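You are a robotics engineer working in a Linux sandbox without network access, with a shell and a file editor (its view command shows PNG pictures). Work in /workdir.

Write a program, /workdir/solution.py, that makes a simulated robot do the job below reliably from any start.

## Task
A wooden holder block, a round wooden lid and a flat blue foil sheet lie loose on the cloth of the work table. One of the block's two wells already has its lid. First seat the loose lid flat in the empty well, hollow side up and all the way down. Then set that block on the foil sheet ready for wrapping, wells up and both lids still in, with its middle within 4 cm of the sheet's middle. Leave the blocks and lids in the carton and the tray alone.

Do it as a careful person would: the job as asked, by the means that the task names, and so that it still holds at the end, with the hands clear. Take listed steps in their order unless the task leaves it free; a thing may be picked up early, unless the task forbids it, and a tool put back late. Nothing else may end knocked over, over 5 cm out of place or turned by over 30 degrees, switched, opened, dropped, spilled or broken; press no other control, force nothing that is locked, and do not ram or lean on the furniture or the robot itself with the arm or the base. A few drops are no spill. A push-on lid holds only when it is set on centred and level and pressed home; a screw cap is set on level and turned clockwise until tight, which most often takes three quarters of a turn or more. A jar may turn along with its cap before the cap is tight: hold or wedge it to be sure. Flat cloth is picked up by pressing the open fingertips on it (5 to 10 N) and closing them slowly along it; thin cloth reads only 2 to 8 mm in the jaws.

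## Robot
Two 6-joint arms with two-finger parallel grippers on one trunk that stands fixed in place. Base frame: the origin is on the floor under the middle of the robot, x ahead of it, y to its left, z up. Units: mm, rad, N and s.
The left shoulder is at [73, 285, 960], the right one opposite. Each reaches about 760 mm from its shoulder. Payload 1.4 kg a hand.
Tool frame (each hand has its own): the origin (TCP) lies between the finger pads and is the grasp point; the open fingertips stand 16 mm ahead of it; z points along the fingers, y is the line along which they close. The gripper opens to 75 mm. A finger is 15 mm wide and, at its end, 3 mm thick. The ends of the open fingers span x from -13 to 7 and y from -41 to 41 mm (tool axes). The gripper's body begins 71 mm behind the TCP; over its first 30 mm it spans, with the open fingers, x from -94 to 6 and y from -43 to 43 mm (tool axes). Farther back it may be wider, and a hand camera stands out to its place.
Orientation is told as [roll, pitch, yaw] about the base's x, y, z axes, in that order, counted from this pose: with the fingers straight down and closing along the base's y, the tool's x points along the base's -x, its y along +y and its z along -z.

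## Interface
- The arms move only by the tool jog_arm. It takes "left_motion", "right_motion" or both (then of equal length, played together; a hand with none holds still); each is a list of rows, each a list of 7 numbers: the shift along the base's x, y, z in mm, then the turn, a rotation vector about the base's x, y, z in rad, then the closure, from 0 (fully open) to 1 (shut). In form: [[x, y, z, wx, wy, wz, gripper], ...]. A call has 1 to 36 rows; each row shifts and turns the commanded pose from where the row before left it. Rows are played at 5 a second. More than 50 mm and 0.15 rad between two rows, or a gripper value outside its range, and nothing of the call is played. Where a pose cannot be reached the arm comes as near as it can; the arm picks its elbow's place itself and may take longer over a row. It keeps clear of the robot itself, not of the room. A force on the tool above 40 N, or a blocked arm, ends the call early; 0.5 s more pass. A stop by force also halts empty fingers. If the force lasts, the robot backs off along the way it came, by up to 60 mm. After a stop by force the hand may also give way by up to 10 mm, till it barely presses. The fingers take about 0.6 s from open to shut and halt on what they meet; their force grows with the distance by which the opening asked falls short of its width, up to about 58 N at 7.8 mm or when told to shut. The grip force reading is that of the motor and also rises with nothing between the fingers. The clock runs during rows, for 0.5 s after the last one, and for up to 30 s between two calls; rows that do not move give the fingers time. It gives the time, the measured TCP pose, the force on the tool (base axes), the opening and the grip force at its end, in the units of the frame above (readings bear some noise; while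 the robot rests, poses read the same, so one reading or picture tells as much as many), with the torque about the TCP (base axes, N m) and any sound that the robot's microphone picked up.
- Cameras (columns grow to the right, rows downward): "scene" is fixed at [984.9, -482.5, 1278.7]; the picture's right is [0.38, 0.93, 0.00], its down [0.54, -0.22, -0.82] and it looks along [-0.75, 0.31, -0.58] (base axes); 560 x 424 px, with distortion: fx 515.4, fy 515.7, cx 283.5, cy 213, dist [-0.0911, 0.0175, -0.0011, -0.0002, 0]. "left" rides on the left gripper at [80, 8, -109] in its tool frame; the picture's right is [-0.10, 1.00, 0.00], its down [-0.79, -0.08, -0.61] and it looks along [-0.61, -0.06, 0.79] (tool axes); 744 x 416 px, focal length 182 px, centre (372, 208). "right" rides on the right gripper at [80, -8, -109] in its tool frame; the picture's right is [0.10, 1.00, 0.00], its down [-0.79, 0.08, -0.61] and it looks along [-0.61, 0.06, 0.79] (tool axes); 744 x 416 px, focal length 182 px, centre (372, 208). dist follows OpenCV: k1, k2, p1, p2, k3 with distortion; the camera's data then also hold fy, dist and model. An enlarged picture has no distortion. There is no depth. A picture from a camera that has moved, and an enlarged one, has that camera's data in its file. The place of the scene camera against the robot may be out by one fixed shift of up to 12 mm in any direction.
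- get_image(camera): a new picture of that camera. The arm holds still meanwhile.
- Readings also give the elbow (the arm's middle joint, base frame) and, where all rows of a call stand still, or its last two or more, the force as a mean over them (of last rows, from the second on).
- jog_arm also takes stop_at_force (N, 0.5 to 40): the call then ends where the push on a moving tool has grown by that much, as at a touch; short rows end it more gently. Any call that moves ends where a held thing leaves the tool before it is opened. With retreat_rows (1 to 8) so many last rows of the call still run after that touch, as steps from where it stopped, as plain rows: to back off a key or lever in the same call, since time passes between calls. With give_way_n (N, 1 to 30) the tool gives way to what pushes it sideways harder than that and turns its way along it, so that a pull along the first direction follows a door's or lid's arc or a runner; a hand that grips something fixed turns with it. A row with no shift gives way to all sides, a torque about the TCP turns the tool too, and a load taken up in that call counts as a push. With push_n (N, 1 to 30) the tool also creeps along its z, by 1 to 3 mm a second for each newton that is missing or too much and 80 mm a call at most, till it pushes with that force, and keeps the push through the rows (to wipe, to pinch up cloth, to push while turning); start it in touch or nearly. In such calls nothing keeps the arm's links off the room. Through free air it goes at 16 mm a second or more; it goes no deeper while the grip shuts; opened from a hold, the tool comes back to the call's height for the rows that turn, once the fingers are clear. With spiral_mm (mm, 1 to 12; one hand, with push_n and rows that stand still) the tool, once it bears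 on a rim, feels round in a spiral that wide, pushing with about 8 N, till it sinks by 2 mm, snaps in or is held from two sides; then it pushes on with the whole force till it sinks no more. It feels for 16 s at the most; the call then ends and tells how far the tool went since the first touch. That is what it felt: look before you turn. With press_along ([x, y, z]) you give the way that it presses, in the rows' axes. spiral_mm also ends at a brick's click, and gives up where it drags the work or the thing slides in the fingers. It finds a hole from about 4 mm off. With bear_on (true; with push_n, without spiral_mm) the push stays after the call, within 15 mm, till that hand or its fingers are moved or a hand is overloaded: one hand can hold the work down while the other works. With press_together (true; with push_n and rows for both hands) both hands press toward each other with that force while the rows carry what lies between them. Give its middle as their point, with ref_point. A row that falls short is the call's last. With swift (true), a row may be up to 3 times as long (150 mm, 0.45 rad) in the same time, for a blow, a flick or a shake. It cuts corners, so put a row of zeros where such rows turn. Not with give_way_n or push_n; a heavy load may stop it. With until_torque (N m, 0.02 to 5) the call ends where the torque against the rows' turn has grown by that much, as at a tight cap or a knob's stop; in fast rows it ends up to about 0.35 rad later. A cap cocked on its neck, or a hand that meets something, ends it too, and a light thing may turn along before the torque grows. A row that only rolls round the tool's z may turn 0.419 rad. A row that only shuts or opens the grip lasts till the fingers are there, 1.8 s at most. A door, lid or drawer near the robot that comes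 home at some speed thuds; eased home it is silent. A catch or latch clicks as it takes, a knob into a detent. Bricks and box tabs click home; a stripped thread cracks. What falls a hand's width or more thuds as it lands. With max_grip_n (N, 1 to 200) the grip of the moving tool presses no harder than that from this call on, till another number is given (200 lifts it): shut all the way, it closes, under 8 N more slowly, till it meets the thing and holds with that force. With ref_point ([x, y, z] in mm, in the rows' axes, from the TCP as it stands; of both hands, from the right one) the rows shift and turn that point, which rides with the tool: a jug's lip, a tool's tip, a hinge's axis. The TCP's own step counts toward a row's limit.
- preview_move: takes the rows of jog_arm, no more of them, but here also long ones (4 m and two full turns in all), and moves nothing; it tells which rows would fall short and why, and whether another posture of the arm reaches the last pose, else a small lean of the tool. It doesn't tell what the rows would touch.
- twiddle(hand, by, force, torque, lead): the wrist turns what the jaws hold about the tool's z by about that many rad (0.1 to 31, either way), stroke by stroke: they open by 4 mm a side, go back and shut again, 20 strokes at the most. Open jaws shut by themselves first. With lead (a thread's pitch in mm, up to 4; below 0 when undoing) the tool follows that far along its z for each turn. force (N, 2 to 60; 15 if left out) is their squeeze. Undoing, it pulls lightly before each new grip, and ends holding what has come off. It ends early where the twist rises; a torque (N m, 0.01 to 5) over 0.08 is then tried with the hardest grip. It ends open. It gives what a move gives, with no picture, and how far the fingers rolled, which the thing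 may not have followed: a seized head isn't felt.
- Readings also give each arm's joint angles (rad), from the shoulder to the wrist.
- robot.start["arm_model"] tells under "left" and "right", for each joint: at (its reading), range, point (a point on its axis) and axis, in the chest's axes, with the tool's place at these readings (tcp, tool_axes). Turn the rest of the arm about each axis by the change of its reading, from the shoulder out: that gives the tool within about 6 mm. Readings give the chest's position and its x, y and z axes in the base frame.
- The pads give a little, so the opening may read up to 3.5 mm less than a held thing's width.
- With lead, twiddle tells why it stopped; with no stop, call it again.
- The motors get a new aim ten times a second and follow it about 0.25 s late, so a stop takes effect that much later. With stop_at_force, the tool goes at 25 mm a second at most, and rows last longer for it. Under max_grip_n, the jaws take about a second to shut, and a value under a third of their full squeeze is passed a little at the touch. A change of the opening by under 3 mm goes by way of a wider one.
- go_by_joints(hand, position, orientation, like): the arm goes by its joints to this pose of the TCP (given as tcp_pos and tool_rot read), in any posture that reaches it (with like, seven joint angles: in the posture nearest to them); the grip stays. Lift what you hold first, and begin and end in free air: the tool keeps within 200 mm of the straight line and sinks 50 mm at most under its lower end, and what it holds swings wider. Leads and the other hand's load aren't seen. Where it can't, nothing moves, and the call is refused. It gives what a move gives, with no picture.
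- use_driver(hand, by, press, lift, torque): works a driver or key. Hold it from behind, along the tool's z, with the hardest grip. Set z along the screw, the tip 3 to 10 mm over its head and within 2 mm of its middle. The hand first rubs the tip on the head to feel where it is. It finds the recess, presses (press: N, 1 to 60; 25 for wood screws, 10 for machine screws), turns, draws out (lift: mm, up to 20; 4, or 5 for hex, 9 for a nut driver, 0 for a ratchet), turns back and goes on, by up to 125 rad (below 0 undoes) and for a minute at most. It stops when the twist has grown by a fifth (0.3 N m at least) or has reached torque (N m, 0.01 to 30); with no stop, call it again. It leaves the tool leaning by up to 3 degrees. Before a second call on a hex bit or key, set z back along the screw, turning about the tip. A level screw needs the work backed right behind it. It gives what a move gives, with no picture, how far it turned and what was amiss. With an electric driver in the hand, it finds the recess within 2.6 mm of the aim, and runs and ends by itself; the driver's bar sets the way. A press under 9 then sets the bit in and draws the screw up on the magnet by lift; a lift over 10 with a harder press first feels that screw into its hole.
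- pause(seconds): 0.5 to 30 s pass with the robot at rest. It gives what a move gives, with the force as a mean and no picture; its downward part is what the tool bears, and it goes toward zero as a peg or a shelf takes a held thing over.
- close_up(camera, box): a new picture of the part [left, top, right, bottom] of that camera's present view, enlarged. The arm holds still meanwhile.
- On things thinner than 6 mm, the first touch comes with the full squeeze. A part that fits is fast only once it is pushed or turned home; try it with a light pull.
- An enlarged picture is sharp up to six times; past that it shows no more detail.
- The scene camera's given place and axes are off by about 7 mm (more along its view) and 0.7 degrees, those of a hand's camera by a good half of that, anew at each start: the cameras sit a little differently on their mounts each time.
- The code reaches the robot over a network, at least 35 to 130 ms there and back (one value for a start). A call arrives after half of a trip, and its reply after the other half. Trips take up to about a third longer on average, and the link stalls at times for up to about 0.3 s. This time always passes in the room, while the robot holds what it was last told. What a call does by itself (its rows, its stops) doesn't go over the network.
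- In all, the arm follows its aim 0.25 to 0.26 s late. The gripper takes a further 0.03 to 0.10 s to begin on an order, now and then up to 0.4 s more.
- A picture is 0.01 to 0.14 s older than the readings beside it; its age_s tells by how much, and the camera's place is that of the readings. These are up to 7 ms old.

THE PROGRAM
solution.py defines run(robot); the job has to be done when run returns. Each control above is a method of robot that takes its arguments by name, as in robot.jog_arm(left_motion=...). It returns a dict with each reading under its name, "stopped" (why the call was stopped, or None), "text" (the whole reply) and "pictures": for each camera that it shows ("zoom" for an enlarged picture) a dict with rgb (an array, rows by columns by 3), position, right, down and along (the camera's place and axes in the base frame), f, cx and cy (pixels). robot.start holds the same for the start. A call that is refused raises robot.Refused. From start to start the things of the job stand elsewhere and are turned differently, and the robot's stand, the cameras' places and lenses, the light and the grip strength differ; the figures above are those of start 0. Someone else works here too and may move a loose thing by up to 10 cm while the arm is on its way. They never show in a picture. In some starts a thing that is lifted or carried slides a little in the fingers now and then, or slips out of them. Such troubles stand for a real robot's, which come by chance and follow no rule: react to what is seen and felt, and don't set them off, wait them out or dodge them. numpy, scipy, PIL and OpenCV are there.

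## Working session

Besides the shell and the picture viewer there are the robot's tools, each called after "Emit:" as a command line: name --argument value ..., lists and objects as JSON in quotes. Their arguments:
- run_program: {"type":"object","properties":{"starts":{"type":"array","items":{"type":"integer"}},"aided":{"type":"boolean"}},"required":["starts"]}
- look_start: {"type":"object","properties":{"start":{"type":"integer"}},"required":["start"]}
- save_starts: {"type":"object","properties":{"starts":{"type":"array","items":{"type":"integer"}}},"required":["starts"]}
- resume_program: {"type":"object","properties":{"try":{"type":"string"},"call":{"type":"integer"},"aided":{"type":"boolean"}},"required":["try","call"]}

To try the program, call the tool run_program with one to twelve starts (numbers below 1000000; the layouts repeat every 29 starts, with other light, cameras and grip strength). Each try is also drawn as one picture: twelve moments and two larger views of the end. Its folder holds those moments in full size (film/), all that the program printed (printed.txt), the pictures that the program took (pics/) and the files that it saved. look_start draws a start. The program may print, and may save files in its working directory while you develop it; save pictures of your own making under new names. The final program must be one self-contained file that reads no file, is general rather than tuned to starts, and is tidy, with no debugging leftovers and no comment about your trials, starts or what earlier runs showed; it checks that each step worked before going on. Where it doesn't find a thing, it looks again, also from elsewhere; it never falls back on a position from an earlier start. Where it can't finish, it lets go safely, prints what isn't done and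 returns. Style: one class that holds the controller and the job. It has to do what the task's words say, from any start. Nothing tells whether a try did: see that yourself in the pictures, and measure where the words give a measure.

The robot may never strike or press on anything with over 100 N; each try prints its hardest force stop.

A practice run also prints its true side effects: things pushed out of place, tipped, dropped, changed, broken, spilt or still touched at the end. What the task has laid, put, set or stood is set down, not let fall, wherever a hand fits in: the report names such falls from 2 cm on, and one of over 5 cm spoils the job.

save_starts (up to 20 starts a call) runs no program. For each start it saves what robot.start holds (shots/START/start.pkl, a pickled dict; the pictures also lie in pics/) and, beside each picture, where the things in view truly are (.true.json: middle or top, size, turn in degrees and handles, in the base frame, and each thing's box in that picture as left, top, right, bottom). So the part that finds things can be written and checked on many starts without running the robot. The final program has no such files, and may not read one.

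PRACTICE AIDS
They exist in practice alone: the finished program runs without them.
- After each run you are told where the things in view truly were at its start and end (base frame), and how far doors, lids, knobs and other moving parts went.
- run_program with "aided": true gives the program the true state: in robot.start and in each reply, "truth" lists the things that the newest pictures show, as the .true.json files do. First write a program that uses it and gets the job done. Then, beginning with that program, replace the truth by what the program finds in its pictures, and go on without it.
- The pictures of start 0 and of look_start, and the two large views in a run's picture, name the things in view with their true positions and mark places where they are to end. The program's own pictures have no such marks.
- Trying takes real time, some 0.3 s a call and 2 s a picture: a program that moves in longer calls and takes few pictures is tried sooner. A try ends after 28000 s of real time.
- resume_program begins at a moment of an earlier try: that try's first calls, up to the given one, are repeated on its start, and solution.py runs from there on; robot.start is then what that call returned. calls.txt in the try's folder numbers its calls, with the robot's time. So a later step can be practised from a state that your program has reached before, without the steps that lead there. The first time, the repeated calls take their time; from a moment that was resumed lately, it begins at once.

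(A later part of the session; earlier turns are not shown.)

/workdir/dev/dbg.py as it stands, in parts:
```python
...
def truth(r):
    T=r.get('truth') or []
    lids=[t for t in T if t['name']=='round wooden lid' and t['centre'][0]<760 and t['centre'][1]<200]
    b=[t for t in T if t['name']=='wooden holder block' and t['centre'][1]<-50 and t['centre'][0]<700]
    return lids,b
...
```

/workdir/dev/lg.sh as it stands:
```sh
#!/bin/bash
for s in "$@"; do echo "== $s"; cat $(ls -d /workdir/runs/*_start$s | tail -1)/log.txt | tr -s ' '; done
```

Emit:
run_program --starts '[11,24,13,17]' --aided true

```text
start 11: the program ran to its end; ended at 79 s after 86 calls; force stops 0; side effects: none; picture: runs/034_start11/film.png
truly, at the start (base frame, mm): round wooden lid middle [552.0, -72.0, 725.0], turned 51.0 degrees; block top [565.0, -279.0, 735.0], turned -90.0 degrees; wooden holder block middle [565.0, -300.0, 736.0], turned -90.0 degrees; foil wrapping sheet middle [515.0, -490.0, 721.0], its own corners [[430.0, -405.0, 720.0], [441.0, -581.0, 722.0], [599.0, -575.0, 720.0], [590.0, -396.0, 720.0]], 100% lying open; round wooden lid middle [565.0, -322.0, 740.0], turned -90.0 degrees; foil wrapping sheet middle [510.0, 650.0, 721.0], its own corners [[438.0, 745.0, 721.0], [425.0, 566.0, 720.0], [584.0, 555.0, 720.0], [595.0, 733.0, 721.0]], 100% lying open
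truly, at the end (base frame, mm): round wooden lid middle [517.0, -475.0, 741.0], turned 27.0 degrees; block top [518.0, -476.0, 735.0], turned -92.0 degrees; wooden holder block middle [517.0, -497.0, 737.0], turned -92.0 degrees; foil wrapping sheet middle [514.0, -489.0, 721.0], its own corners [[431.0, -402.0, 720.0], [437.0, -579.0, 727.0], [597.0, -576.0, 720.0], [591.0, -397.0, 720.0]], 100% lying open; round wooden lid middle [516.0, -519.0, 741.0], turned -91.0 degrees
truly, parts that move: tape roll turns from 0 (shut) to 360 (open) degrees: 0 at the start, 0 to 0 on the way, 0 at the end; gift box lid turns from 0 (shut) to 100 (open) degrees: -0 at the start, -0 to -0 on the way, -0 at the end; near storage box clip turns from 0 (shut) to 70 (open) degrees: 0 at the start, 0 to 0 on the way, 0 at the end
Done calls 86 t 78.7

start 24: the program ran to its end; ended at 82 s after 87 calls; force stops 0; side effects: none; picture: runs/034_start24/film.png
truly, at the start (base frame, mm): round wooden lid middle [409.0, -168.0, 725.0], turned -176.0 degrees; block top [465.0, -229.0, 735.0], turned -90.0 degrees; wooden holder block middle [465.0, -250.0, 736.0], turned -90.0 degrees; foil wrapping sheet middle [415.0, -440.0, 721.0], its own corners [[330.0, -355.0, 720.0], [341.0, -531.0, 722.0], [499.0, -525.0, 720.0], [490.0, -346.0, 720.0]], 100% lying open; round wooden lid middle [465.0, -272.0, 740.0], turned -90.0 degrees; tape strip middle [586.0, -535.0, 786.0], turned -91.0 degrees; tape strip middle [586.0, -586.0, 786.0], turned -91.0 degrees; tape roll middle [660.0, -561.0, 782.0], turned to 0.0 degrees (shut 0.0, open 360.0); tape dispenser middle [666.0, -562.0, 756.0], turned -91.0 degrees
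truly, at the end (base frame, mm): round wooden lid middle [425.0, -416.0, 741.0], turned 171.0 degrees; block top [425.0, -415.0, 735.0], turned -90.0 degrees; wooden holder block middle [425.0, -437.0, 737.0], turned -90.0 degrees; foil wrapping sheet middle [415.0, -440.0, 722.0], its own corners [[332.0, -355.0, 720.0], [342.0, -532.0, 721.0], [501.0, -524.0, 720.0], [486.0, -346.0, 734.0]], 99% lying open; round wooden lid middle [425.0, -458.0, 741.0], turned -90.0 degrees; tape strip middle [586.0, -535.0, 786.0], turned -91.0 degrees; tape strip middle [586.0, -586.0, 786.0], turned -91.0 degrees
truly, parts that move: tape roll turns from 0 (shut) to 360 (open) degrees: 0 at the start, 0 to 0 on the way, 0 at the end; gift box lid turns from 0 (shut) to 100 (open) degrees: -0 at the start, -0 to -0 on the way, -0 at the end; near storage box clip turns from 0 (shut) to 70 (open) degrees: 0 at the start, 0 to 0 on the way, 0 at the end
Done calls 87 t 81.8

start 13: the program ran to its end; ended at 83 s after 79 calls; force stops 0; side effects: none; picture: runs/034_start13/film.png
truly, at the start (base frame, mm): round wooden lid middle [467.0, -25.0, 725.0], turned -64.0 degrees; block top [565.0, -179.0, 735.0], turned -90.0 degrees; wooden holder block middle [565.0, -200.0, 736.0], turned -90.0 degrees; foil wrapping sheet middle [515.0, -390.0, 721.0], its own corners [[430.0, -305.0, 720.0], [441.0, -481.0, 722.0], [599.0, -475.0, 720.0], [590.0, -296.0, 720.0]], 100% lying open; round wooden lid middle [565.0, -222.0, 740.0], turned -90.0 degrees; foil wrapping sheet middle [510.0, 750.0, 721.0], its own corners [[438.0, 845.0, 721.0], [425.0, 666.0, 720.0], [584.0, 655.0, 720.0], [595.0, 833.0, 721.0]], 100% lying open; wooden holder block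 middle [735.0, 275.0, 741.0], turned -82.0 degrees
truly, at the end (base frame, mm): round wooden lid middle [514.0, -359.0, 741.0], turned -83.0 degrees; block top [515.0, -359.0, 735.0], turned -91.0 degrees; wooden holder block middle [514.0, -381.0, 737.0], turned -91.0 degrees; foil wrapping sheet middle [515.0, -390.0, 721.0], its own corners [[430.0, -305.0, 720.0], [441.0, -483.0, 721.0], [600.0, -475.0, 720.0], [590.0, -296.0, 720.0]], 100% lying open; round wooden lid middle [514.0, -403.0, 741.0], turned -91.0 degrees
truly, parts that move: tape roll turns from 0 (shut) to 360 (open) degrees: 0 at the start, 0 to 0 on the way, 0 at the end; gift box lid turns from 0 (shut) to 100 (open) degrees: -0 at the start, -0 to -0 on the way, -0 at the end
Done calls 79 t 82.8

start 17: the program ran to its end; ended at 73 s after 81 calls; force stops 0; side effects: none; picture: runs/034_start17/film.png
truly, at the start (base frame, mm): round wooden lid middle [455.0, -59.0, 725.0], turned 89.0 degrees; block top [515.0, -229.0, 735.0], turned -90.0 degrees; wooden holder block middle [515.0, -250.0, 736.0], turned -90.0 degrees; foil wrapping sheet middle [465.0, -440.0, 721.0], its own corners [[380.0, -355.0, 720.0], [391.0, -531.0, 722.0], [549.0, -525.0, 720.0], [540.0, -346.0, 720.0]], 100% lying open; round wooden lid middle [515.0, -272.0, 740.0], turned -90.0 degrees; long unfinished wooden box middle [695.0, 450.0, 749.0], turned -90.0 degrees; wooden holder block middle [685.0, 225.0, 741.0], turned -82.0 degrees; foil wrapping sheet middle [460.0, 700.0, 721.0], its own corners [[388.0, 795.0, 721.0], [374.0, 616.0, 720.0], [534.0, 605.0, 720.0], [545.0, 783.0, 721.0]], 100% lying open; square unfinished wooden box middle [778.0, 408.0, 806.0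], turned -90.0 degrees; low unfinished wooden box middle [774.0, 508.0, 806.0], turned -90.0 degrees; square unfinished wooden box middle [778.0, 408.0, 751.0], turned -90.0 degrees; tape strip middle [636.0, -535.0, 786.0], turned -91.0 degrees; low unfinished wooden box middle [774.0, 508.0, 751.0], turned -90.0 degrees; wooden holder block middle [783.0, 311.0, 741.0], turned -178.0 degrees; wooden holder block middle [774.0, 265.0, 741.0], turned -179.0 degrees; tape strip middle [636.0, -586.0, 786.0], turned -91.0 degrees
truly, at the end (base frame, mm): round wooden lid middle [469.0, -422.0, 741.0], turned 67.0 degrees; block top [468.0, -422.0, 735.0], turned -92.0 degrees; wooden holder block middle [468.0, -444.0, 737.0], turned -92.0 degrees; foil wrapping sheet middle [465.0, -440.0, 721.0], its own corners [[380.0, -355.0, 720.0], [391.0, -532.0, 721.0], [550.0, -525.0, 720.0], [540.0, -346.0, 720.0]], 100% lying open; round wooden lid middle [467.0, -465.0, 741.0], turned -92.0 degrees; tape strip middle [636.0, -535.0, 786.0], turned -91.0 degrees
truly, parts that move: tape roll turns from 0 (shut) to 360 (open) degrees: 0 at the start, 0 to 0 on the way, 0 at the end; gift box lid turns from 0 (shut) to 100 (open) degrees: -0 at the start, -0 to -0 on the way, -0 at the end; near storage box clip turns from 0 (shut) to 70 (open) degrees: 0 at the start, 0 to 0 on the way, 0 at the end
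Done calls 81 t 73.2
```

```bash
cd /workdir && for s in 11 24 13 17; do dev/lg.sh $s | sed -n '1p;/pinch tilt/,$p' | grep -v -E 'lid\?| open [01]\.|down|search|found' | cut -c1-110; done
```

```text
== 11
c50 pinch tilt 0.20
c53 miss [ 3. -0.4 -27.2] 0.97
c55 miss [ 0.3 -0.2 -9.4] 0.90
c57 miss [-0.5 0.1 -2.2] 0.85
c58 miss [ -0.5 0.1 -10.1] 0.86
c60 miss [ 1.6 -0.3 -1.3] 0.80
c62 miss [ 1.7 -0.2 0.8] 0.79
c64 miss [-0.1 0.2 0.6] 0.81
c66 load [ 6.6 -0.1 41.9] [0.8 0. ] 0.81 2.6
c66 pinched [-5.9 0.3 27.3] lid[565, -280, 742]t1 ock[566, -301, 738]t1 T1
c68 load [ 6.7 -0. 41.9] [ 1.4 -0.1] 0.78 2.6
c69 over [ 517.2 -494.9 738.8] lid[515, -475, 760]t0 ock[516, -496, 756]t1 T1
c70 foil scene [ 521. -489.7] [165.3 182.7]
c71 load [ 6.8 -0.1 41.7] [-0.2 0.9] 0.81 2.6
c77 open 68.9 [ 515.7 -494.5 762.1] lid[518, -475, 741]t0 ock[519, -497, 737]t0 T0
c77 set lid[518, -475, 741]t0 ock[519, -497, 737]t0 T0
c82 block [ 518.2 -493.7 718.5] [-0. -0.2] 0.93 seen [ 516.5 -494.2 719.7] lid[517, -475, 741]t0 ock[517, -497
c83 foil scene [ 518.7 -490. ] [164.5 189.9]
Done
== 24
c45 pinch tilt 0.15
c48 miss [ -1.1 1.6 -31.9] 0.98
c50 miss [-0.5 2.3 -8. ] 0.90
c52 miss [2.3 0.7 1.7] 0.82
c54 miss [0.7 0.7 1. ] 0.87
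c55 miss [ 0.7 0.7 -7. ] 0.85
c57 miss [-0.7 0.4 -1.3] 0.85
c59 miss [-1. 0.4 -1.1] 0.84
c61 miss [0.6 0.3 0.9] 0.83
c63 miss [-1.3 0.4 -1.5] 0.85
c65 miss [ 0.1 0.2 -0.2] 0.83
c67 load [ 5.4 -0. 43. ] [ 0.1 -0.2] 0.84 2.5
c67 pinched [-6.1 -0.3 28.4] lid[466, -229, 740]t0 ock[466, -250, 737]t0 T0
c69 load [ 5.4 -0. 43. ] [ 0.5 -0.2] 0.82 2.5
c70 over [ 418.3 -435.1 738.9] lid[420, -410, 758]t0 ock[420, -431, 754]t0 T0
c71 foil scene [ 418.2 -436.3] [161.4 183.8]
c72 load [ 5.6 -0. 42.8] [-0.3 0.5] 0.85 2.5
c78 open 72.3 [ 421.9 -439.4 765.3] lid[425, -416, 741]t0 ock[425, -437, 737]t0 T0
c78 set lid[425, -416, 741]t0 ock[425, -437, 737]t0 T0
c83 block [ 422.9 -440.6 721.7] [0.1 0. ] 0.86 seen [ 423. -439.9 721.3] lid[425, -416, 741]t0 ock[425, -437, 
c84 foil scene [ 416.5 -435.1] [162.4 181.2]
Done
== 13
c46 pinch tilt 0.25
c49 miss [ 2. -1.3 -33.7] 0.98
c51 miss [ 2.3 0.1 -8.8] 0.86
c53 miss [1.1 0.3 0.1] 0.85
c54 miss [ 1.1 0.3 -7.9] 0.88
c56 miss [-2.3 0.7 -3. ] 0.85
c58 miss [0.7 0.4 0.7] 0.82
c60 load [ 6.6 -0.2 42.5] [-0.4 0.5] 0.80 2.6
c60 pinched [-7.1 0.8 27.6] lid[565, -179, 740]t0 ock[565, -201, 736]t0 T0
c62 load [ 6.7 -0. 42.4] [0.3 0.6] 0.81 2.6
c63 over [ 519.9 -387.3 745.2] lid[517, -359, 758]t1 ock[518, -381, 754]t1 T1
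c64 foil scene [ 514.8 -385. ] [160.1 182.4]
c65 load [ 6.9 -0. 42.2] [ 0. -0.1] 0.83 2.6
c70 open 72.3 [ 512.9 -386.8 769.8] lid[514, -359, 741]t0 ock[514, -381, 737]t0 T0
c70 set lid[514, -359, 741]t0 ock[514, -381, 737]t0 T0
c75 block [ 516.2 -386.4 725.6] [-0.1 0. ] 0.95 seen [ 514.5 -385.7 725. ] lid[514, -359, 741]t0 ock[514, -381
c76 foil scene [ 513.2 -388.4] [164. 185.3]
Done
== 17
c47 pinch tilt 0.15
c50 miss [ 0.3 1.6 -31.7] 0.99
c52 miss [-2.6 1.3 -9.5] 0.92
c54 miss [-1.3 1.3 -1.8] 0.91
c56 miss [-1. 1.3 -1. ] 0.91
c57 miss [-1. 1.4 -9. ] 0.91
c59 miss [ 1. 0.4 -0.3] 0.86
c61 load [ 4.5 -0. 42.9] [ 0.2 -0. ] 0.82 2.5
c61 pinched [-6.8 -0.3 28.2] lid[518, -228, 741]t0 ock[517, -250, 737]t0 T0
c63 load [ 4.4 -0. 42.9] [0.6 0. ] 0.84 2.5
c64 over [ 464.4 -440.8 734.8] lid[466, -421, 755]t0 ock[465, -443, 752]t0 T0
c65 foil scene [ 466.2 -440.5] [161.5 181.6]
c66 load [ 4.7 -0.1 42.6] [0.1 0.2] 0.81 2.5
c72 open 63.5 [ 466.2 -441.1 763.9] lid[469, -422, 741]t0 ock[468, -444, 737]t0 T0
c72 set lid[469, -422, 741]t0 ock[468, -444, 737]t0 T0
c77 block [ 466. -442.1 719.3] [-0.1 0.1] 0.89 seen [ 467. -441. 719.9] lid[469, -422, 741]t0 ock[468, -444, 7
c78 foil scene [ 466.3 -440.7] [161.4 181.5]
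Done
```

```bash
cd /workdir && cat > dev/f.py <<'E'
import pickle,sys,glob,numpy as np
sys.path.insert(0,'/workdir/dev'); import dbg as D
for s in sys.argv[1:]:
    f=sorted(glob.glob(f'/workdir/runs/*_start{s}/hist.pkl'))[-1]; st,H=pickle.load(open(f,'rb')); p=None
    for c,k,r in H:
        t=[t for t in r['truth'] if t['name'].startswith('foil w') and t['centre'][1]<0]
        if not t: continue
        q=np.array(t[0]['own_corners'])
        if p is None or abs(q-p).max()>1: print(s,c,r['time'],r['right_gripper_width'],r['right_force'][2],[b['centre'] for b in D.truth(r)[1]],t[0]['top_z'],'' if p is None else (q-p).astype(int).tolist())
        p=q
E
python3 dev/f.py 24 11
```

```text
24 1 3.4 75.0 -0.1 [[465.0, -250.0, 736.0]] 727.0 
24 76 70.0 2.5 4.4 [[425.0, -436.0, 737.0]] 729.0 [[2, 0, 4], [0, 0, -1], [0, 0, 0], [-2, 1, 3]]
24 77 71.0 2.5 -0.2 [[425.0, -437.0, 737.0]] 736.0 [[1, 1, -4], [0, 0, 0], [1, 1, 0], [-2, -1, 10]]
11 1 1.4 74.9 -1.3 [[565.0, -300.0, 736.0]] 727.0 
11 77 68.9 11.5 1.0 [[519.0, -497.0, 737.0]] 726.0 [[-1, 0, 2], [0, 0, 3], [0, 0, 0], [0, 0, 0]]
11 78 70.4 11.5 -2.2 [[517.0, -497.0, 737.0]] 727.0 [[1, 3, -2], [-4, 3, 3], [-3, -2, 0], [2, -2, 0]]
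```

View /workdir/runs/034_start24/film.png

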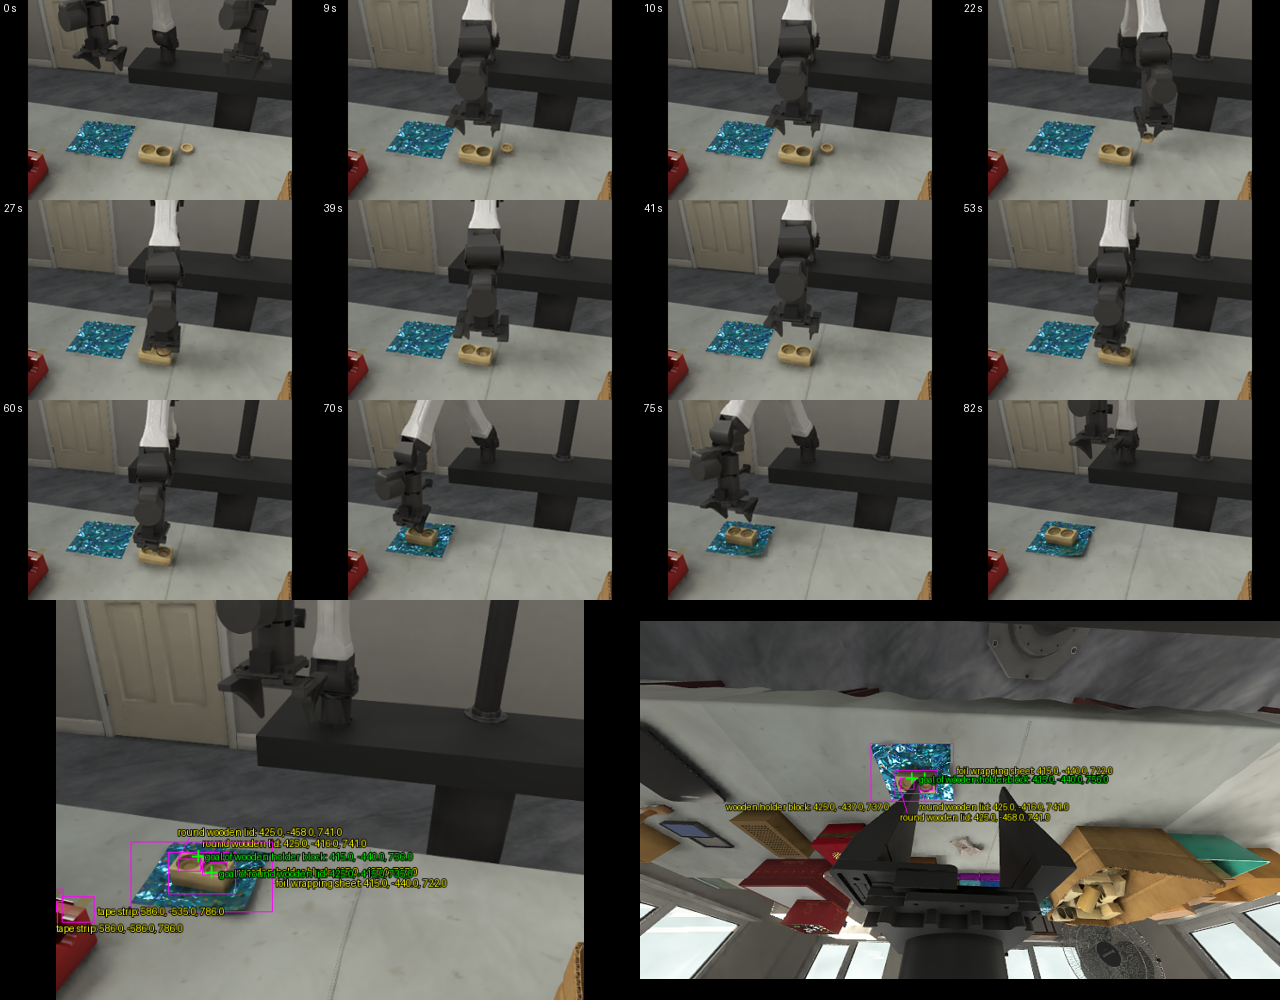

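```bash
cd /workdir && cat dev/job.py | sed -n 1,420p
```

```text
"""Seat the loose lid in the holder block, then set the block on the blue foil sheet."""
from types import SimpleNamespace as Record

import cv2
import numpy as np
from scipy.spatial.transform import Rotation
import sys; sys.path.insert(0, "/workdir/dev"); import dbg as D  #D

UP = np.array([0.0, 0.0, 1.0])
FINGERS_DOWN = np.diag([-1.0, 1.0, -1.0])
JOINTS = [0, 1, 3, 4, 5, 6]
TIP = np.array([7.0, 0.0, 14.0])
TIP_THICKNESS = 3.1
TABLE_Z = 720.0
BLOCK_HEIGHT = 32.6
WELLS = (21.5, -21.5)
WELL_FLOOR = 15.0
HOLLOW_RADIUS = 12.65
WELL_RADIUS = 19.8
GRIP_FORCE = 30
TILTS = np.arange(0.2, 0.86, 0.05)
VANTAGE_POINTS = ((470, -100), (470, -400), (330, -200))
WORK_AREA = np.array([480.0, -200.0, TABLE_Z])
HOOK_TILT = 0.15
CARRY_HEIGHT = 16.0
FULL_LEAD = np.array([2, 1.5, 3, 6, 6, 6]) * 1e-3
CELL = 2.0
FAR_X = 760.0
FOIL_SIZE = np.array([165.0, 183.0])
ORIGIN = np.zeros(3)


def turn(vector):
    return Rotation.from_rotvec(vector).as_matrix()


def turn_between(old, new):
    return Rotation.from_matrix(new @ old.T).as_rotvec()


def attitude(yaw, tilt, roll=0.0):
    return turn(UP * yaw) @ turn([0, -tilt, 0]) @ turn([roll, 0, 0]) @ FINGERS_DOWN


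def circle(radius, z, x=0.0):
    a = np.linspace(0, 2 * np.pi, 48, endpoint=False)
    return np.c_[x + radius * np.cos(a), radius * np.sin(a), np.full(len(a), z)]


def oblong(half_length, half_width, z, corner=3.0):
    a = (np.arange(4)[:, None] + np.linspace(0.01, 0.99, 4)).ravel() * np.pi / 2
    way = np.c_[np.cos(a), np.sin(a)]
    return np.c_[np.sign(way) * [half_length - corner, half_width - corner] + corner * way, np.full(len(a), z)]


BLOCK = Record(name="block", height=BLOCK_HEIGHT, width=45.0, radius=52.0, grasp=(6, 28.3), gaps=(9,), yaws=np.arange(24) * np.pi / 24,
               body=np.vstack([oblong(46, 22.5, 31.8), oblong(46, 22.5, 0.7)]),
               rims=[(circle(WELL_RADIUS, BLOCK_HEIGHT, x), -1) for x in WELLS] + [(oblong(45.7, 22.2, BLOCK_HEIGHT), 1)])
LID = Record(name="lid", height=11.0, width=38.0, radius=19.0, grasp=(5, 7), gaps=(4, 11), yaws=[0.0],
             body=np.vstack([circle(r, z) for r, z in ((18.45, 10.65), (19, 9.3), (19, 3), (18.1, 1), (17, 0))]),
             rims=[(circle(HOLLOW_RADIUS, 11.05), -1), (circle(18.45, 10.65), 1)])


class Job:
    def __init__(self, robot):
        self.robot = robot
        self.reading = robot.start
        self.scene = self.camera_of(robot.start["pictures"]["scene"])
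        self.white = {name: self.cloth_colour(picture["rgb"])[0] for name, picture in robot.start["pictures"].items()}
        self.hands = {name: self.new_hand(name) for name in ("left", "right")}
        self.hand = self.hands["right"]
        self.table_z = TABLE_Z
        self.block = None
        self.load = None
        self.lid_taken_at = None
        self.open_well = ORIGIN
        self.lid_seated = False

    def new_hand(self, name):
        pos, rot = self.read_pose(name)
        picture = self.robot.start["pictures"][name]
        camera = self.camera_of(picture)
        return Record(name=name, model=self.robot.start["arm_model"][name], aim=(pos, rot), opening=75.0,
                      lag=np.outer([-1, 1], [3, 14, 7, 5, 3, 4]) * 1e-3,
                      camera=camera, camera_pos=(camera.pos - pos) @ rot, camera_axes=camera.axes @ rot,
                      calibrated=False, wrist_error=np.zeros(3))

    def read_pose(self, name=None):
        name = name or self.hand.name
        rot = Rotation.from_euler("xyz", self.reading[name + "_tool_rot"]).as_matrix()
        return np.array(self.reading[name + "_tcp_pos"], float), rot @ FINGERS_DOWN

    def joints(self):
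        return np.array(self.reading[self.hand.name + "_joint angles"])[JOINTS]

    def width(self):
        return self.reading[self.hand.name + "_gripper_width"]

    def shoulder(self):
        return np.add(self.reading["chest position"], self.hand.model["point"][0])

    def forward(self, angles):
        model = self.hand.model
        rot, shift, points, axes = np.eye(3), np.zeros(3), [], []
        for joint, angle in zip(JOINTS, angles):
            points.append(rot @ model["point"][joint] + shift)
            axes.append(rot @ model["axis"][joint])
            step = turn(axes[-1] * (angle - model["at"][joint]))
            rot, shift = step @ rot, step @ (shift - points[-1]) + points[-1]
        pos = rot @ model["tcp"] + shift
        jacobian = np.vstack([np.cross(axes, pos - np.array(points)).T, np.transpose(axes)])
        return pos + self.reading["chest position"], rot @ np.transpose(model["tool_axes"]), jacobian

    def inverse(self, pos, rot, angles=None):
        angles = self.joints() if angles is None else angles
        low, high = np.array(self.hand.model["range"])[JOINTS].T
        weight = np.repeat([1.0, 200.0], 3)
        for _ in range(30):
            at, facing, jacobian = self.forward(angles)
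            miss = weight * np.r_[pos - at, turn_between(facing, rot)]
            if np.linalg.norm(miss) < 0.1:
                return angles
            jacobian = jacobian * weight[:, None]
            step = np.linalg.solve(jacobian.T @ jacobian + 25 * np.eye(6), jacobian.T @ miss)
            angles = np.clip(angles + step / max(1, np.abs(step).max() / 0.4), low, high)
        return None

    def lean(self, angles=None):
        jacobian = self.forward(self.joints() if angles is None else angles)[2]
        return turn(jacobian[3:, 3:] @ self.hand.wrist_error)

    def pose(self):
        pos, rot = self.read_pose()
        return pos, self.lean() @ rot

    def play_rows(self, rows):
        self.reading = self.robot.jog_arm(**{self.hand.name + "_motion": np.asarray(rows).tolist()})
        if self.reading["stopped"]:
            self.hand.aim = self.read_pose()

    def move(self, pos, rot, point=ORIGIN, step=30.0, fine=False, press=0.0):
        hand = self.hand
        start, angles = self.read_pose(), self.joints()
        here = self.forward(angles)
        if fine:
            facing = self.pose()[1]
            arm = facing @ point
            jacobian = np.vstack([here[2][:3] + np.cross(here[2][3:].T, arm).T, 30 * here[2][3:]])
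            miss = np.r_[pos - start[0] - arm, 30 * turn_between(facing, rot)]
            change = np.linalg.lstsq(jacobian * [1, 1, 0, 1, 1, 1], miss, rcond=None)[0]
        else:
            goal = self.inverse(pos - rot @ point, self.lean().T @ rot)
            if goal is not None:
                goal = self.inverse(pos - rot @ point, self.lean(goal).T @ rot, goal)
            if goal is None:
                raise RuntimeError("the place is out of reach")
            change = goal - angles
        lead = hand.lag.mean(0) + np.ptp(hand.lag, axis=0) / 2 * np.clip(change / FULL_LEAD, -1, 1)
        there = self.forward(angles + change + lead - here[2][2] * press / 80e3)
        aim = (start[0] + there[0] - here[0], turn(turn_between(here[1], there[1])) @ start[1])
        way = np.r_[aim[0] - hand.aim[0], turn_between(hand.aim[1], aim[1])]
        count = min(34, int(max(np.linalg.norm(way[:3]), 250 * np.linalg.norm(way[3:])) / step) + 1)
        shares = np.r_[np.ones(count), [0.4, 0.1] if count > 1 else [0.2]]
        self.play_rows([[*way * share, 1 - hand.opening / 75] for share in shares / shares.sum()])
        if self.reading["stopped"]:
            raise RuntimeError(self.reading["stopped"])
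        hand.aim = aim
        if not press:
            self.learn_friction(angles, change)

    def learn_friction(self, before, change):
        hand = self.hand
        pos, rot = self.read_pose()
        angles = self.joints()
        here = self.forward(angles)
        aimed = self.inverse(here[0] + hand.aim[0] - pos, hand.aim[1] @ rot.T @ here[1])
        if aimed is None:
            return
        lag, moved = aimed - angles, angles - before
        for edge, way in zip(hand.lag, (-1, 1)):
            edge += 0.4 * (lag - edge) * ((way * moved > 0.002) | (way * (lag - edge) > 0))
            edge += way * 0.001 * ((way * change > 0.002) & (way * moved < 0.001))
        hand.lag[:] = hand.lag.mean(0) + np.outer([-0.5, 0.5], np.clip(hand.lag[1] - hand.lag[0], 0.003, 0.06))

    def grip(self, opening, **limits):
        self.hand.opening = opening
        self.reading = self.robot.jog_arm(**{self.hand.name + "_motion": [[0.0] * 6 + [1 - opening / 75]]}, **limits)

    @staticmethod
    def camera_of(picture):
        u, _, v = np.linalg.svd(np.array([picture["right"], picture["down"], picture["along"]], float))
        return Record(pos=np.array(picture["position"], float), axes=u @ v,
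                      focal=np.array([picture["f"], picture.get("fy", picture["f"])], float),
                      centre=np.array([picture["cx"], picture["cy"]], float),
                      size=np.array(picture["rgb"].shape[1::-1]))

    @staticmethod
    def project(view, points):
        local = (points - view.pos) @ view.axes.T
        return view.centre + view.focal * local[..., :2] / np.maximum(local[..., 2:], 1.0)

    @staticmethod
    def rays(view, pixels):
        flat = (np.asarray(pixels, float) - view.centre) / view.focal
        return np.concatenate([flat, np.ones_like(flat[..., :1])], -1) @ view.axes

    def on_level(self, view, pixels, z):
        rays = self.rays(view, pixels)
        return view.pos + rays * (z - view.pos[2]) / np.minimum(rays[..., 2:], -1e-3)

    @staticmethod
    def scale(view, point):
        return view.focal[0] / max((point - view.pos) @ view.axes[2], 20.0)

    @staticmethod
    def sample(image, pixels):
        pixels = np.float32(pixels)
        values = cv2.remap(np.float32(image), pixels[..., 0], pixels[..., 1], cv2.INTER_LINEAR,
                           borderMode=cv2.BORDER_REPLICATE)
        return values.reshape(pixels.shape[:-1])

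    def hand_camera(self):
        hand = self.hand
        pos, rot = self.pose()
        return Record(**{**vars(hand.camera), "pos": pos + rot @ hand.camera_pos, "axes": hand.camera_axes @ rot.T})

    def look(self, point=None, radius=60.0, name=None):
        name = name or self.hand.name
        camera = self.scene if name == "scene" else self.hand_camera()
        if point is None:
            picture = self.robot.get_image(camera=name)["pictures"][name]
        else:
            half = camera.size * np.clip(radius * self.scale(camera, point) / camera.size[1], 1 / 12, 0.45)
            middle = np.clip(self.project(camera, point), half, camera.size - half)
            box = np.r_[middle - half, middle + half].tolist()
            picture = self.robot.close_up(camera=name, box=box)["pictures"]["zoom"]
        view = self.develop(picture, name)
        view.pos, view.axes = camera.pos, camera.axes
        return view

    @staticmethod
    def cloth_colour(rgb):
        colours = np.float32(rgb[::4, ::4]).reshape(-1, 3)
        grey = colours[np.ptp(colours, axis=1) < 0.2 * colours.max(1)]
        if not len(grey):
            return np.full(3, 160.0), 0.0
        grey = grey[grey[:, 1] > 0.6 * np.percentile(grey[:, 1], 90)]
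        return np.median(grey, 0), len(grey) / len(colours)

    def develop(self, picture, name):
        view, rgb = self.camera_of(picture), picture["rgb"]
        if "dist" in picture:
            matrix = np.array([[view.focal[0], 0, view.centre[0]], [0, view.focal[1], view.centre[1]], [0, 0, 1]])
            rgb = cv2.undistort(rgb, matrix, np.array(picture["dist"], float))
        view.raw = rgb  #D
        rgb = cv2.GaussianBlur(np.float32(rgb), (0, 0), 0.8)
        white, share = self.cloth_colour(rgb)
        if share < 0.2 or not 0.55 < white[1] / self.white[name][1] < 1.35:
            white = self.white[name]
        red, green, blue = cv2.split(rgb / np.float32(white))
        view.name, view.light, view.tint = name, (red + green + blue) / 3, red - blue
        warmth = view.tint / (red + blue + 0.1)
        view.brown = (warmth > 0.085) & (green > blue)
        view.wood = view.brown & (warmth < 0.38) & (view.light > 0.2)
        view.blue = (warmth < -0.15) & (green > red)
        view.dark = (view.light < 0.48) & (np.abs(warmth) < 0.08)
        return view

    def top_view(self, view, masks, centre, radius):
        offsets = CELL * np.arange(-(radius // CELL), radius // CELL + 1)
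        points = centre + np.stack(np.broadcast_arrays(offsets, offsets[:, None], 0.0), -1)
        pixels = self.project(view, points)
        seen = ((pixels > 0) & (pixels < view.size - 1)).all(-1)
        return points, [self.sample(mask, pixels) * seen for mask in masks]

    def match(self, view, shape, near, radius):
        centre = near + UP * shape.height / 2
        points, (wood, brown) = self.top_view(view, (view.wood, view.brown), centre, radius + 1.5 * shape.radius)
        allowed = (np.linalg.norm(points - centre, axis=-1) <= radius) & (points[..., 0] < FAR_X)
        best = None
        for yaw in shape.yaws:
            thing = Record(shape=shape, pos=near, rot=turn(UP * yaw))
            outline = (self.on_level(view, self.outline(view, thing)[0], centre[2]) - centre)[:, :2] / CELL
            half = int(min(np.abs(outline).max(), 50)) + 5
            inside = np.zeros((2 * half + 1, 2 * half + 1), np.float32)
            cv2.fillConvexPoly(inside, np.int32(np.round(outline + half)), 1)
            around = cv2.dilate(inside, np.ones((7, 7))) - inside
            scores = cv2.filter2D(wood, -1, inside / inside.sum()) - cv2.filter2D(brown, -1, around / around.sum())
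            _, thing.score, _, (column, row) = cv2.minMaxLoc(np.where(allowed, scores, -1))
            thing.pos = points[row, column] + near - centre
            if best is None or thing.score > best.score:
                best = thing
        return best

    def erase(self, view, thing):
        covered = np.zeros(view.wood.shape, np.uint8)
        outline = np.int32(np.round(self.outline(view, thing)[0]))
        cv2.fillConvexPoly(covered, outline, 1)
        cv2.polylines(covered, [outline], True, 1, 1 + int(3 * self.scale(view, thing.pos)))
        return Record(**{**vars(view), "wood": view.wood & (covered == 0), "brown": view.brown & (covered == 0)})

    def outline(self, view, thing):
        pixels = np.float32(self.project(view, thing.shape.body @ thing.rot.T + thing.pos))
        order = cv2.convexHull(pixels, returnPoints=False)[:, 0]
        return pixels[order], thing.shape.body[order]

    @staticmethod
    def depth_in(outline, pixels):
        return np.array([cv2.pointPolygonTest(outline, (float(u), float(v)), True) for u, v in pixels])

    def model_edges(self, view, thing, hidden_by):
        outline, loop = self.outline(view, thing)
        points, normals, kinds = [], [], []
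        for kind, (loop, sign) in enumerate([(loop, 1)] + thing.shape.rims):
            loop = np.vstack([loop, loop[:1]])
            pixels = self.project(view, loop @ thing.rot.T + thing.pos)
            sides = np.diff(pixels, axis=0)
            lengths = np.linalg.norm(sides, axis=1) + 1e-9
            run, count = np.r_[0, np.cumsum(lengths)], 45 if kind else 90
            at = (np.arange(count) + 0.5) * run[-1] / count
            i = np.searchsorted(run, at) - 1
            normal = np.c_[sides[i, 1], -sides[i, 0]] / lengths[i, None]
            points.append(loop[i] + (loop[i + 1] - loop[i]) * ((at - run[i]) / lengths[i])[:, None])
            normals.append(normal * sign * np.sign(np.sum(normal * (pixels[i] - pixels.mean(0)))))
            kinds.append(np.full(count, kind))
        points, normals, kinds = np.vstack(points), np.vstack(normals), np.concatenate(kinds)
        pixels, scale = self.project(view, points @ thing.rot.T + thing.pos), self.scale(view, thing.pos)
        keep = (kinds == 0) | (self.depth_in(outline, pixels) > 1.2 * scale)
        keep &= ((pixels > 3) & (pixels < view.size - 4)).all(1)
        if hidden_by:
            keep &= self.depth_in(self.outline(view, hidden_by)[0], pixels) < -1.2 * scale
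        return points[keep], normals[keep], kinds[keep], pixels[keep]

    def fit(self, view, guess, hidden_by=None, coarse=False):
        thing = Record(shape=guess.shape, pos=guess.pos, rot=guess.rot, score=0.0, seen_by=view.name)
        fingers = cv2.dilate(np.float32(view.dark), np.ones((5, 5)))
        prior = np.repeat([1 / 50 ** 2, 1 / 0.1 ** 2], 3)
        for reach in (9, 5, 3, 2, 1.2, 0.8) if coarse else (4, 3, 2, 1.2, 0.8):
            points, normals, kinds, pixels = self.model_edges(view, thing, hidden_by)
            if len(points) < 30:
                return thing
            scale = self.scale(view, thing.pos)
            span = max(3, int(reach * scale))
            steps = np.arange(-span - 2.0, span + 3)
            lines = pixels[:, None] + steps[None, :, None] * normals[:, None]
            if reach > 4:
                profile = (kinds[:, None] == 0) * self.sample(view.wood, lines)
            else:
                profile = np.where(kinds[:, None] == 0, self.sample(view.tint, lines), self.sample(view.light, lines))
            fall = (profile[:, :-2] - profile[:, 2:]) / 2
            before, at, after = fall[:, :-2], fall[:, 1:-1], fall[:, 2:]
            usable = (at >= before) & (at > after)
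            usable &= (kinds[:, None] == 0) | (self.sample(fingers, lines)[:, 2:-2] < 0.5)
            merit = at * usable * np.exp(-0.5 * (steps[2:-2] / span) ** 2)
            pick = np.arange(len(points)), merit.argmax(1)
            before, at, after = before[pick], at[pick], after[pick]
            offset = steps[2:-2][pick[1]] + np.clip((before - after) / (2 * (before - 2 * at + after) - 1e-9), -0.5, 0.5)
            edge, seen = pixels + offset[:, None] * normals, merit[pick] > 0.006
            for tolerance in reach * np.array([0.5, 0.5, 0.25, 0.25, 0.25]):
                arms = points @ thing.rot.T
                local = (arms + thing.pos - view.pos) @ view.axes.T
                miss = np.sum((edge - self.project(view, arms + thing.pos)) * normals, 1) / scale
                pull = normals * view.focal / local[:, 2:] / scale
                pull = np.c_[pull, -np.sum(pull * local[:, :2], 1) / local[:, 2]] @ view.axes
                jacobian = np.c_[pull, np.cross(arms, pull)]
                weight = seen * np.clip(at / 0.02, 0, 1) / (1 + (miss / tolerance) ** 2) ** 2 / 0.3 ** 2
                change = np.linalg.solve(jacobian.T @ (jacobian * weight[:, None]) + np.diag(prior),
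                                         jacobian.T @ (weight * miss)
                                         + prior * np.r_[guess.pos - thing.pos, turn_between(thing.rot, guess.rot)])
                thing.pos, thing.rot = thing.pos + change[:3], turn(change[3:]) @ thing.rot
        good = seen & (np.abs(miss) < max(0.4, 1 / scale))
        thing.score = good.mean()
        thing.points, thing.good, thing.kinds = points, good, kinds  #D
        return thing

    def find_fingertips(self):
        pos, rot = self.pose()
        view = self.look(pos + rot @ TIP, 36)
        _, labels, stats, _ = cv2.connectedComponentsWithStats(np.uint8(view.light < 0.55))
        reaching_in = stats[:, cv2.CC_STAT_TOP] + stats[:, cv2.CC_STAT_HEIGHT] == view.size[1]
        rows, columns = np.nonzero(reaching_in[labels] & (labels > 0))
        rays = self.rays(view, np.c_[columns, rows]) @ rot
        camera = (view.pos - pos) @ rot
        angle, side = np.arctan2(-rays[:, 0], rays[:, 2]), rays[:, 1] / np.hypot(rays[:, 0], rays[:, 2])
        apart, distance = self.width() + TIP_THICKNESS, np.linalg.norm(TIP - camera)
        tips = []
        for y in (-apart / 2, apart / 2):
            finger = np.abs(camera[1] + side * distance - y) < 18
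            if finger.sum() < 200:
                return False
            end = finger & (angle < angle[finger].min() + 1.2 / distance)
            tips.append((angle[end].min(), side[end].mean(), np.ptp(side[end]) * distance))
        angle, side, thickness = np.transpose(tips)
        seen = camera + apart / (side[1] - side[0]) * np.array([-np.sin(angle.mean()), side.mean(), np.cos(angle.mean())])
        print("tips", seen.round(1), thickness.round(1), (np.ptp(angle) * distance).round(2)); D.overlay(self, view, [], "tips")  #D
        if np.ptp(angle) * distance > 1.5 or np.abs(thickness - 3.3).max() > 1.2 or np.linalg.norm(seen - TIP) > 22:
            return False
        self.hand.camera_pos += TIP - seen
        return True

    def level_by(self, thing):
        correction = np.cross(thing.rot[:, 2], UP)
        self.hand.wrist_error += np.linalg.solve(self.forward(self.joints())[2][3:, 3:], correction)
        pos = self.pose()[0]
        thing.pos, thing.rot = pos + turn(correction) @ (thing.pos - pos), turn(correction) @ thing.rot

    def foil_in(self, view):
        points, (blue,) = self.top_view(view, (view.blue,), np.r_[WORK_AREA[:2], self.table_z + 2], 520)
        blue = cv2.morphologyEx(np.uint8((blue > 0.5) & (points[..., 0] < FAR_X)), cv2.MORPH_OPEN, np.ones((2, 2)))
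        _, labels = cv2.connectedComponents(cv2.dilate(blue, np.ones((9, 9))))
        if blue.sum() < 500:
            return None
        sheet = points[(labels == np.bincount(labels[blue > 0]).argmax()) & (blue > 0)]
        middle, size, _ = cv2.minAreaRect(np.float32(sheet[:, :2]))
        D.log("foil", view.name, np.array(middle), np.sort(size))  #D
        return np.r_[middle, self.table_z] if np.abs(np.sort(size) - FOIL_SIZE).max() < 18 else None

    def rim_evidence(self, view, centres, normals, radius, opening=None):
        across = np.cross(normals, [1.0, 0.0, 0.0])
        across /= np.linalg.norm(across, axis=1, keepdims=True)
```

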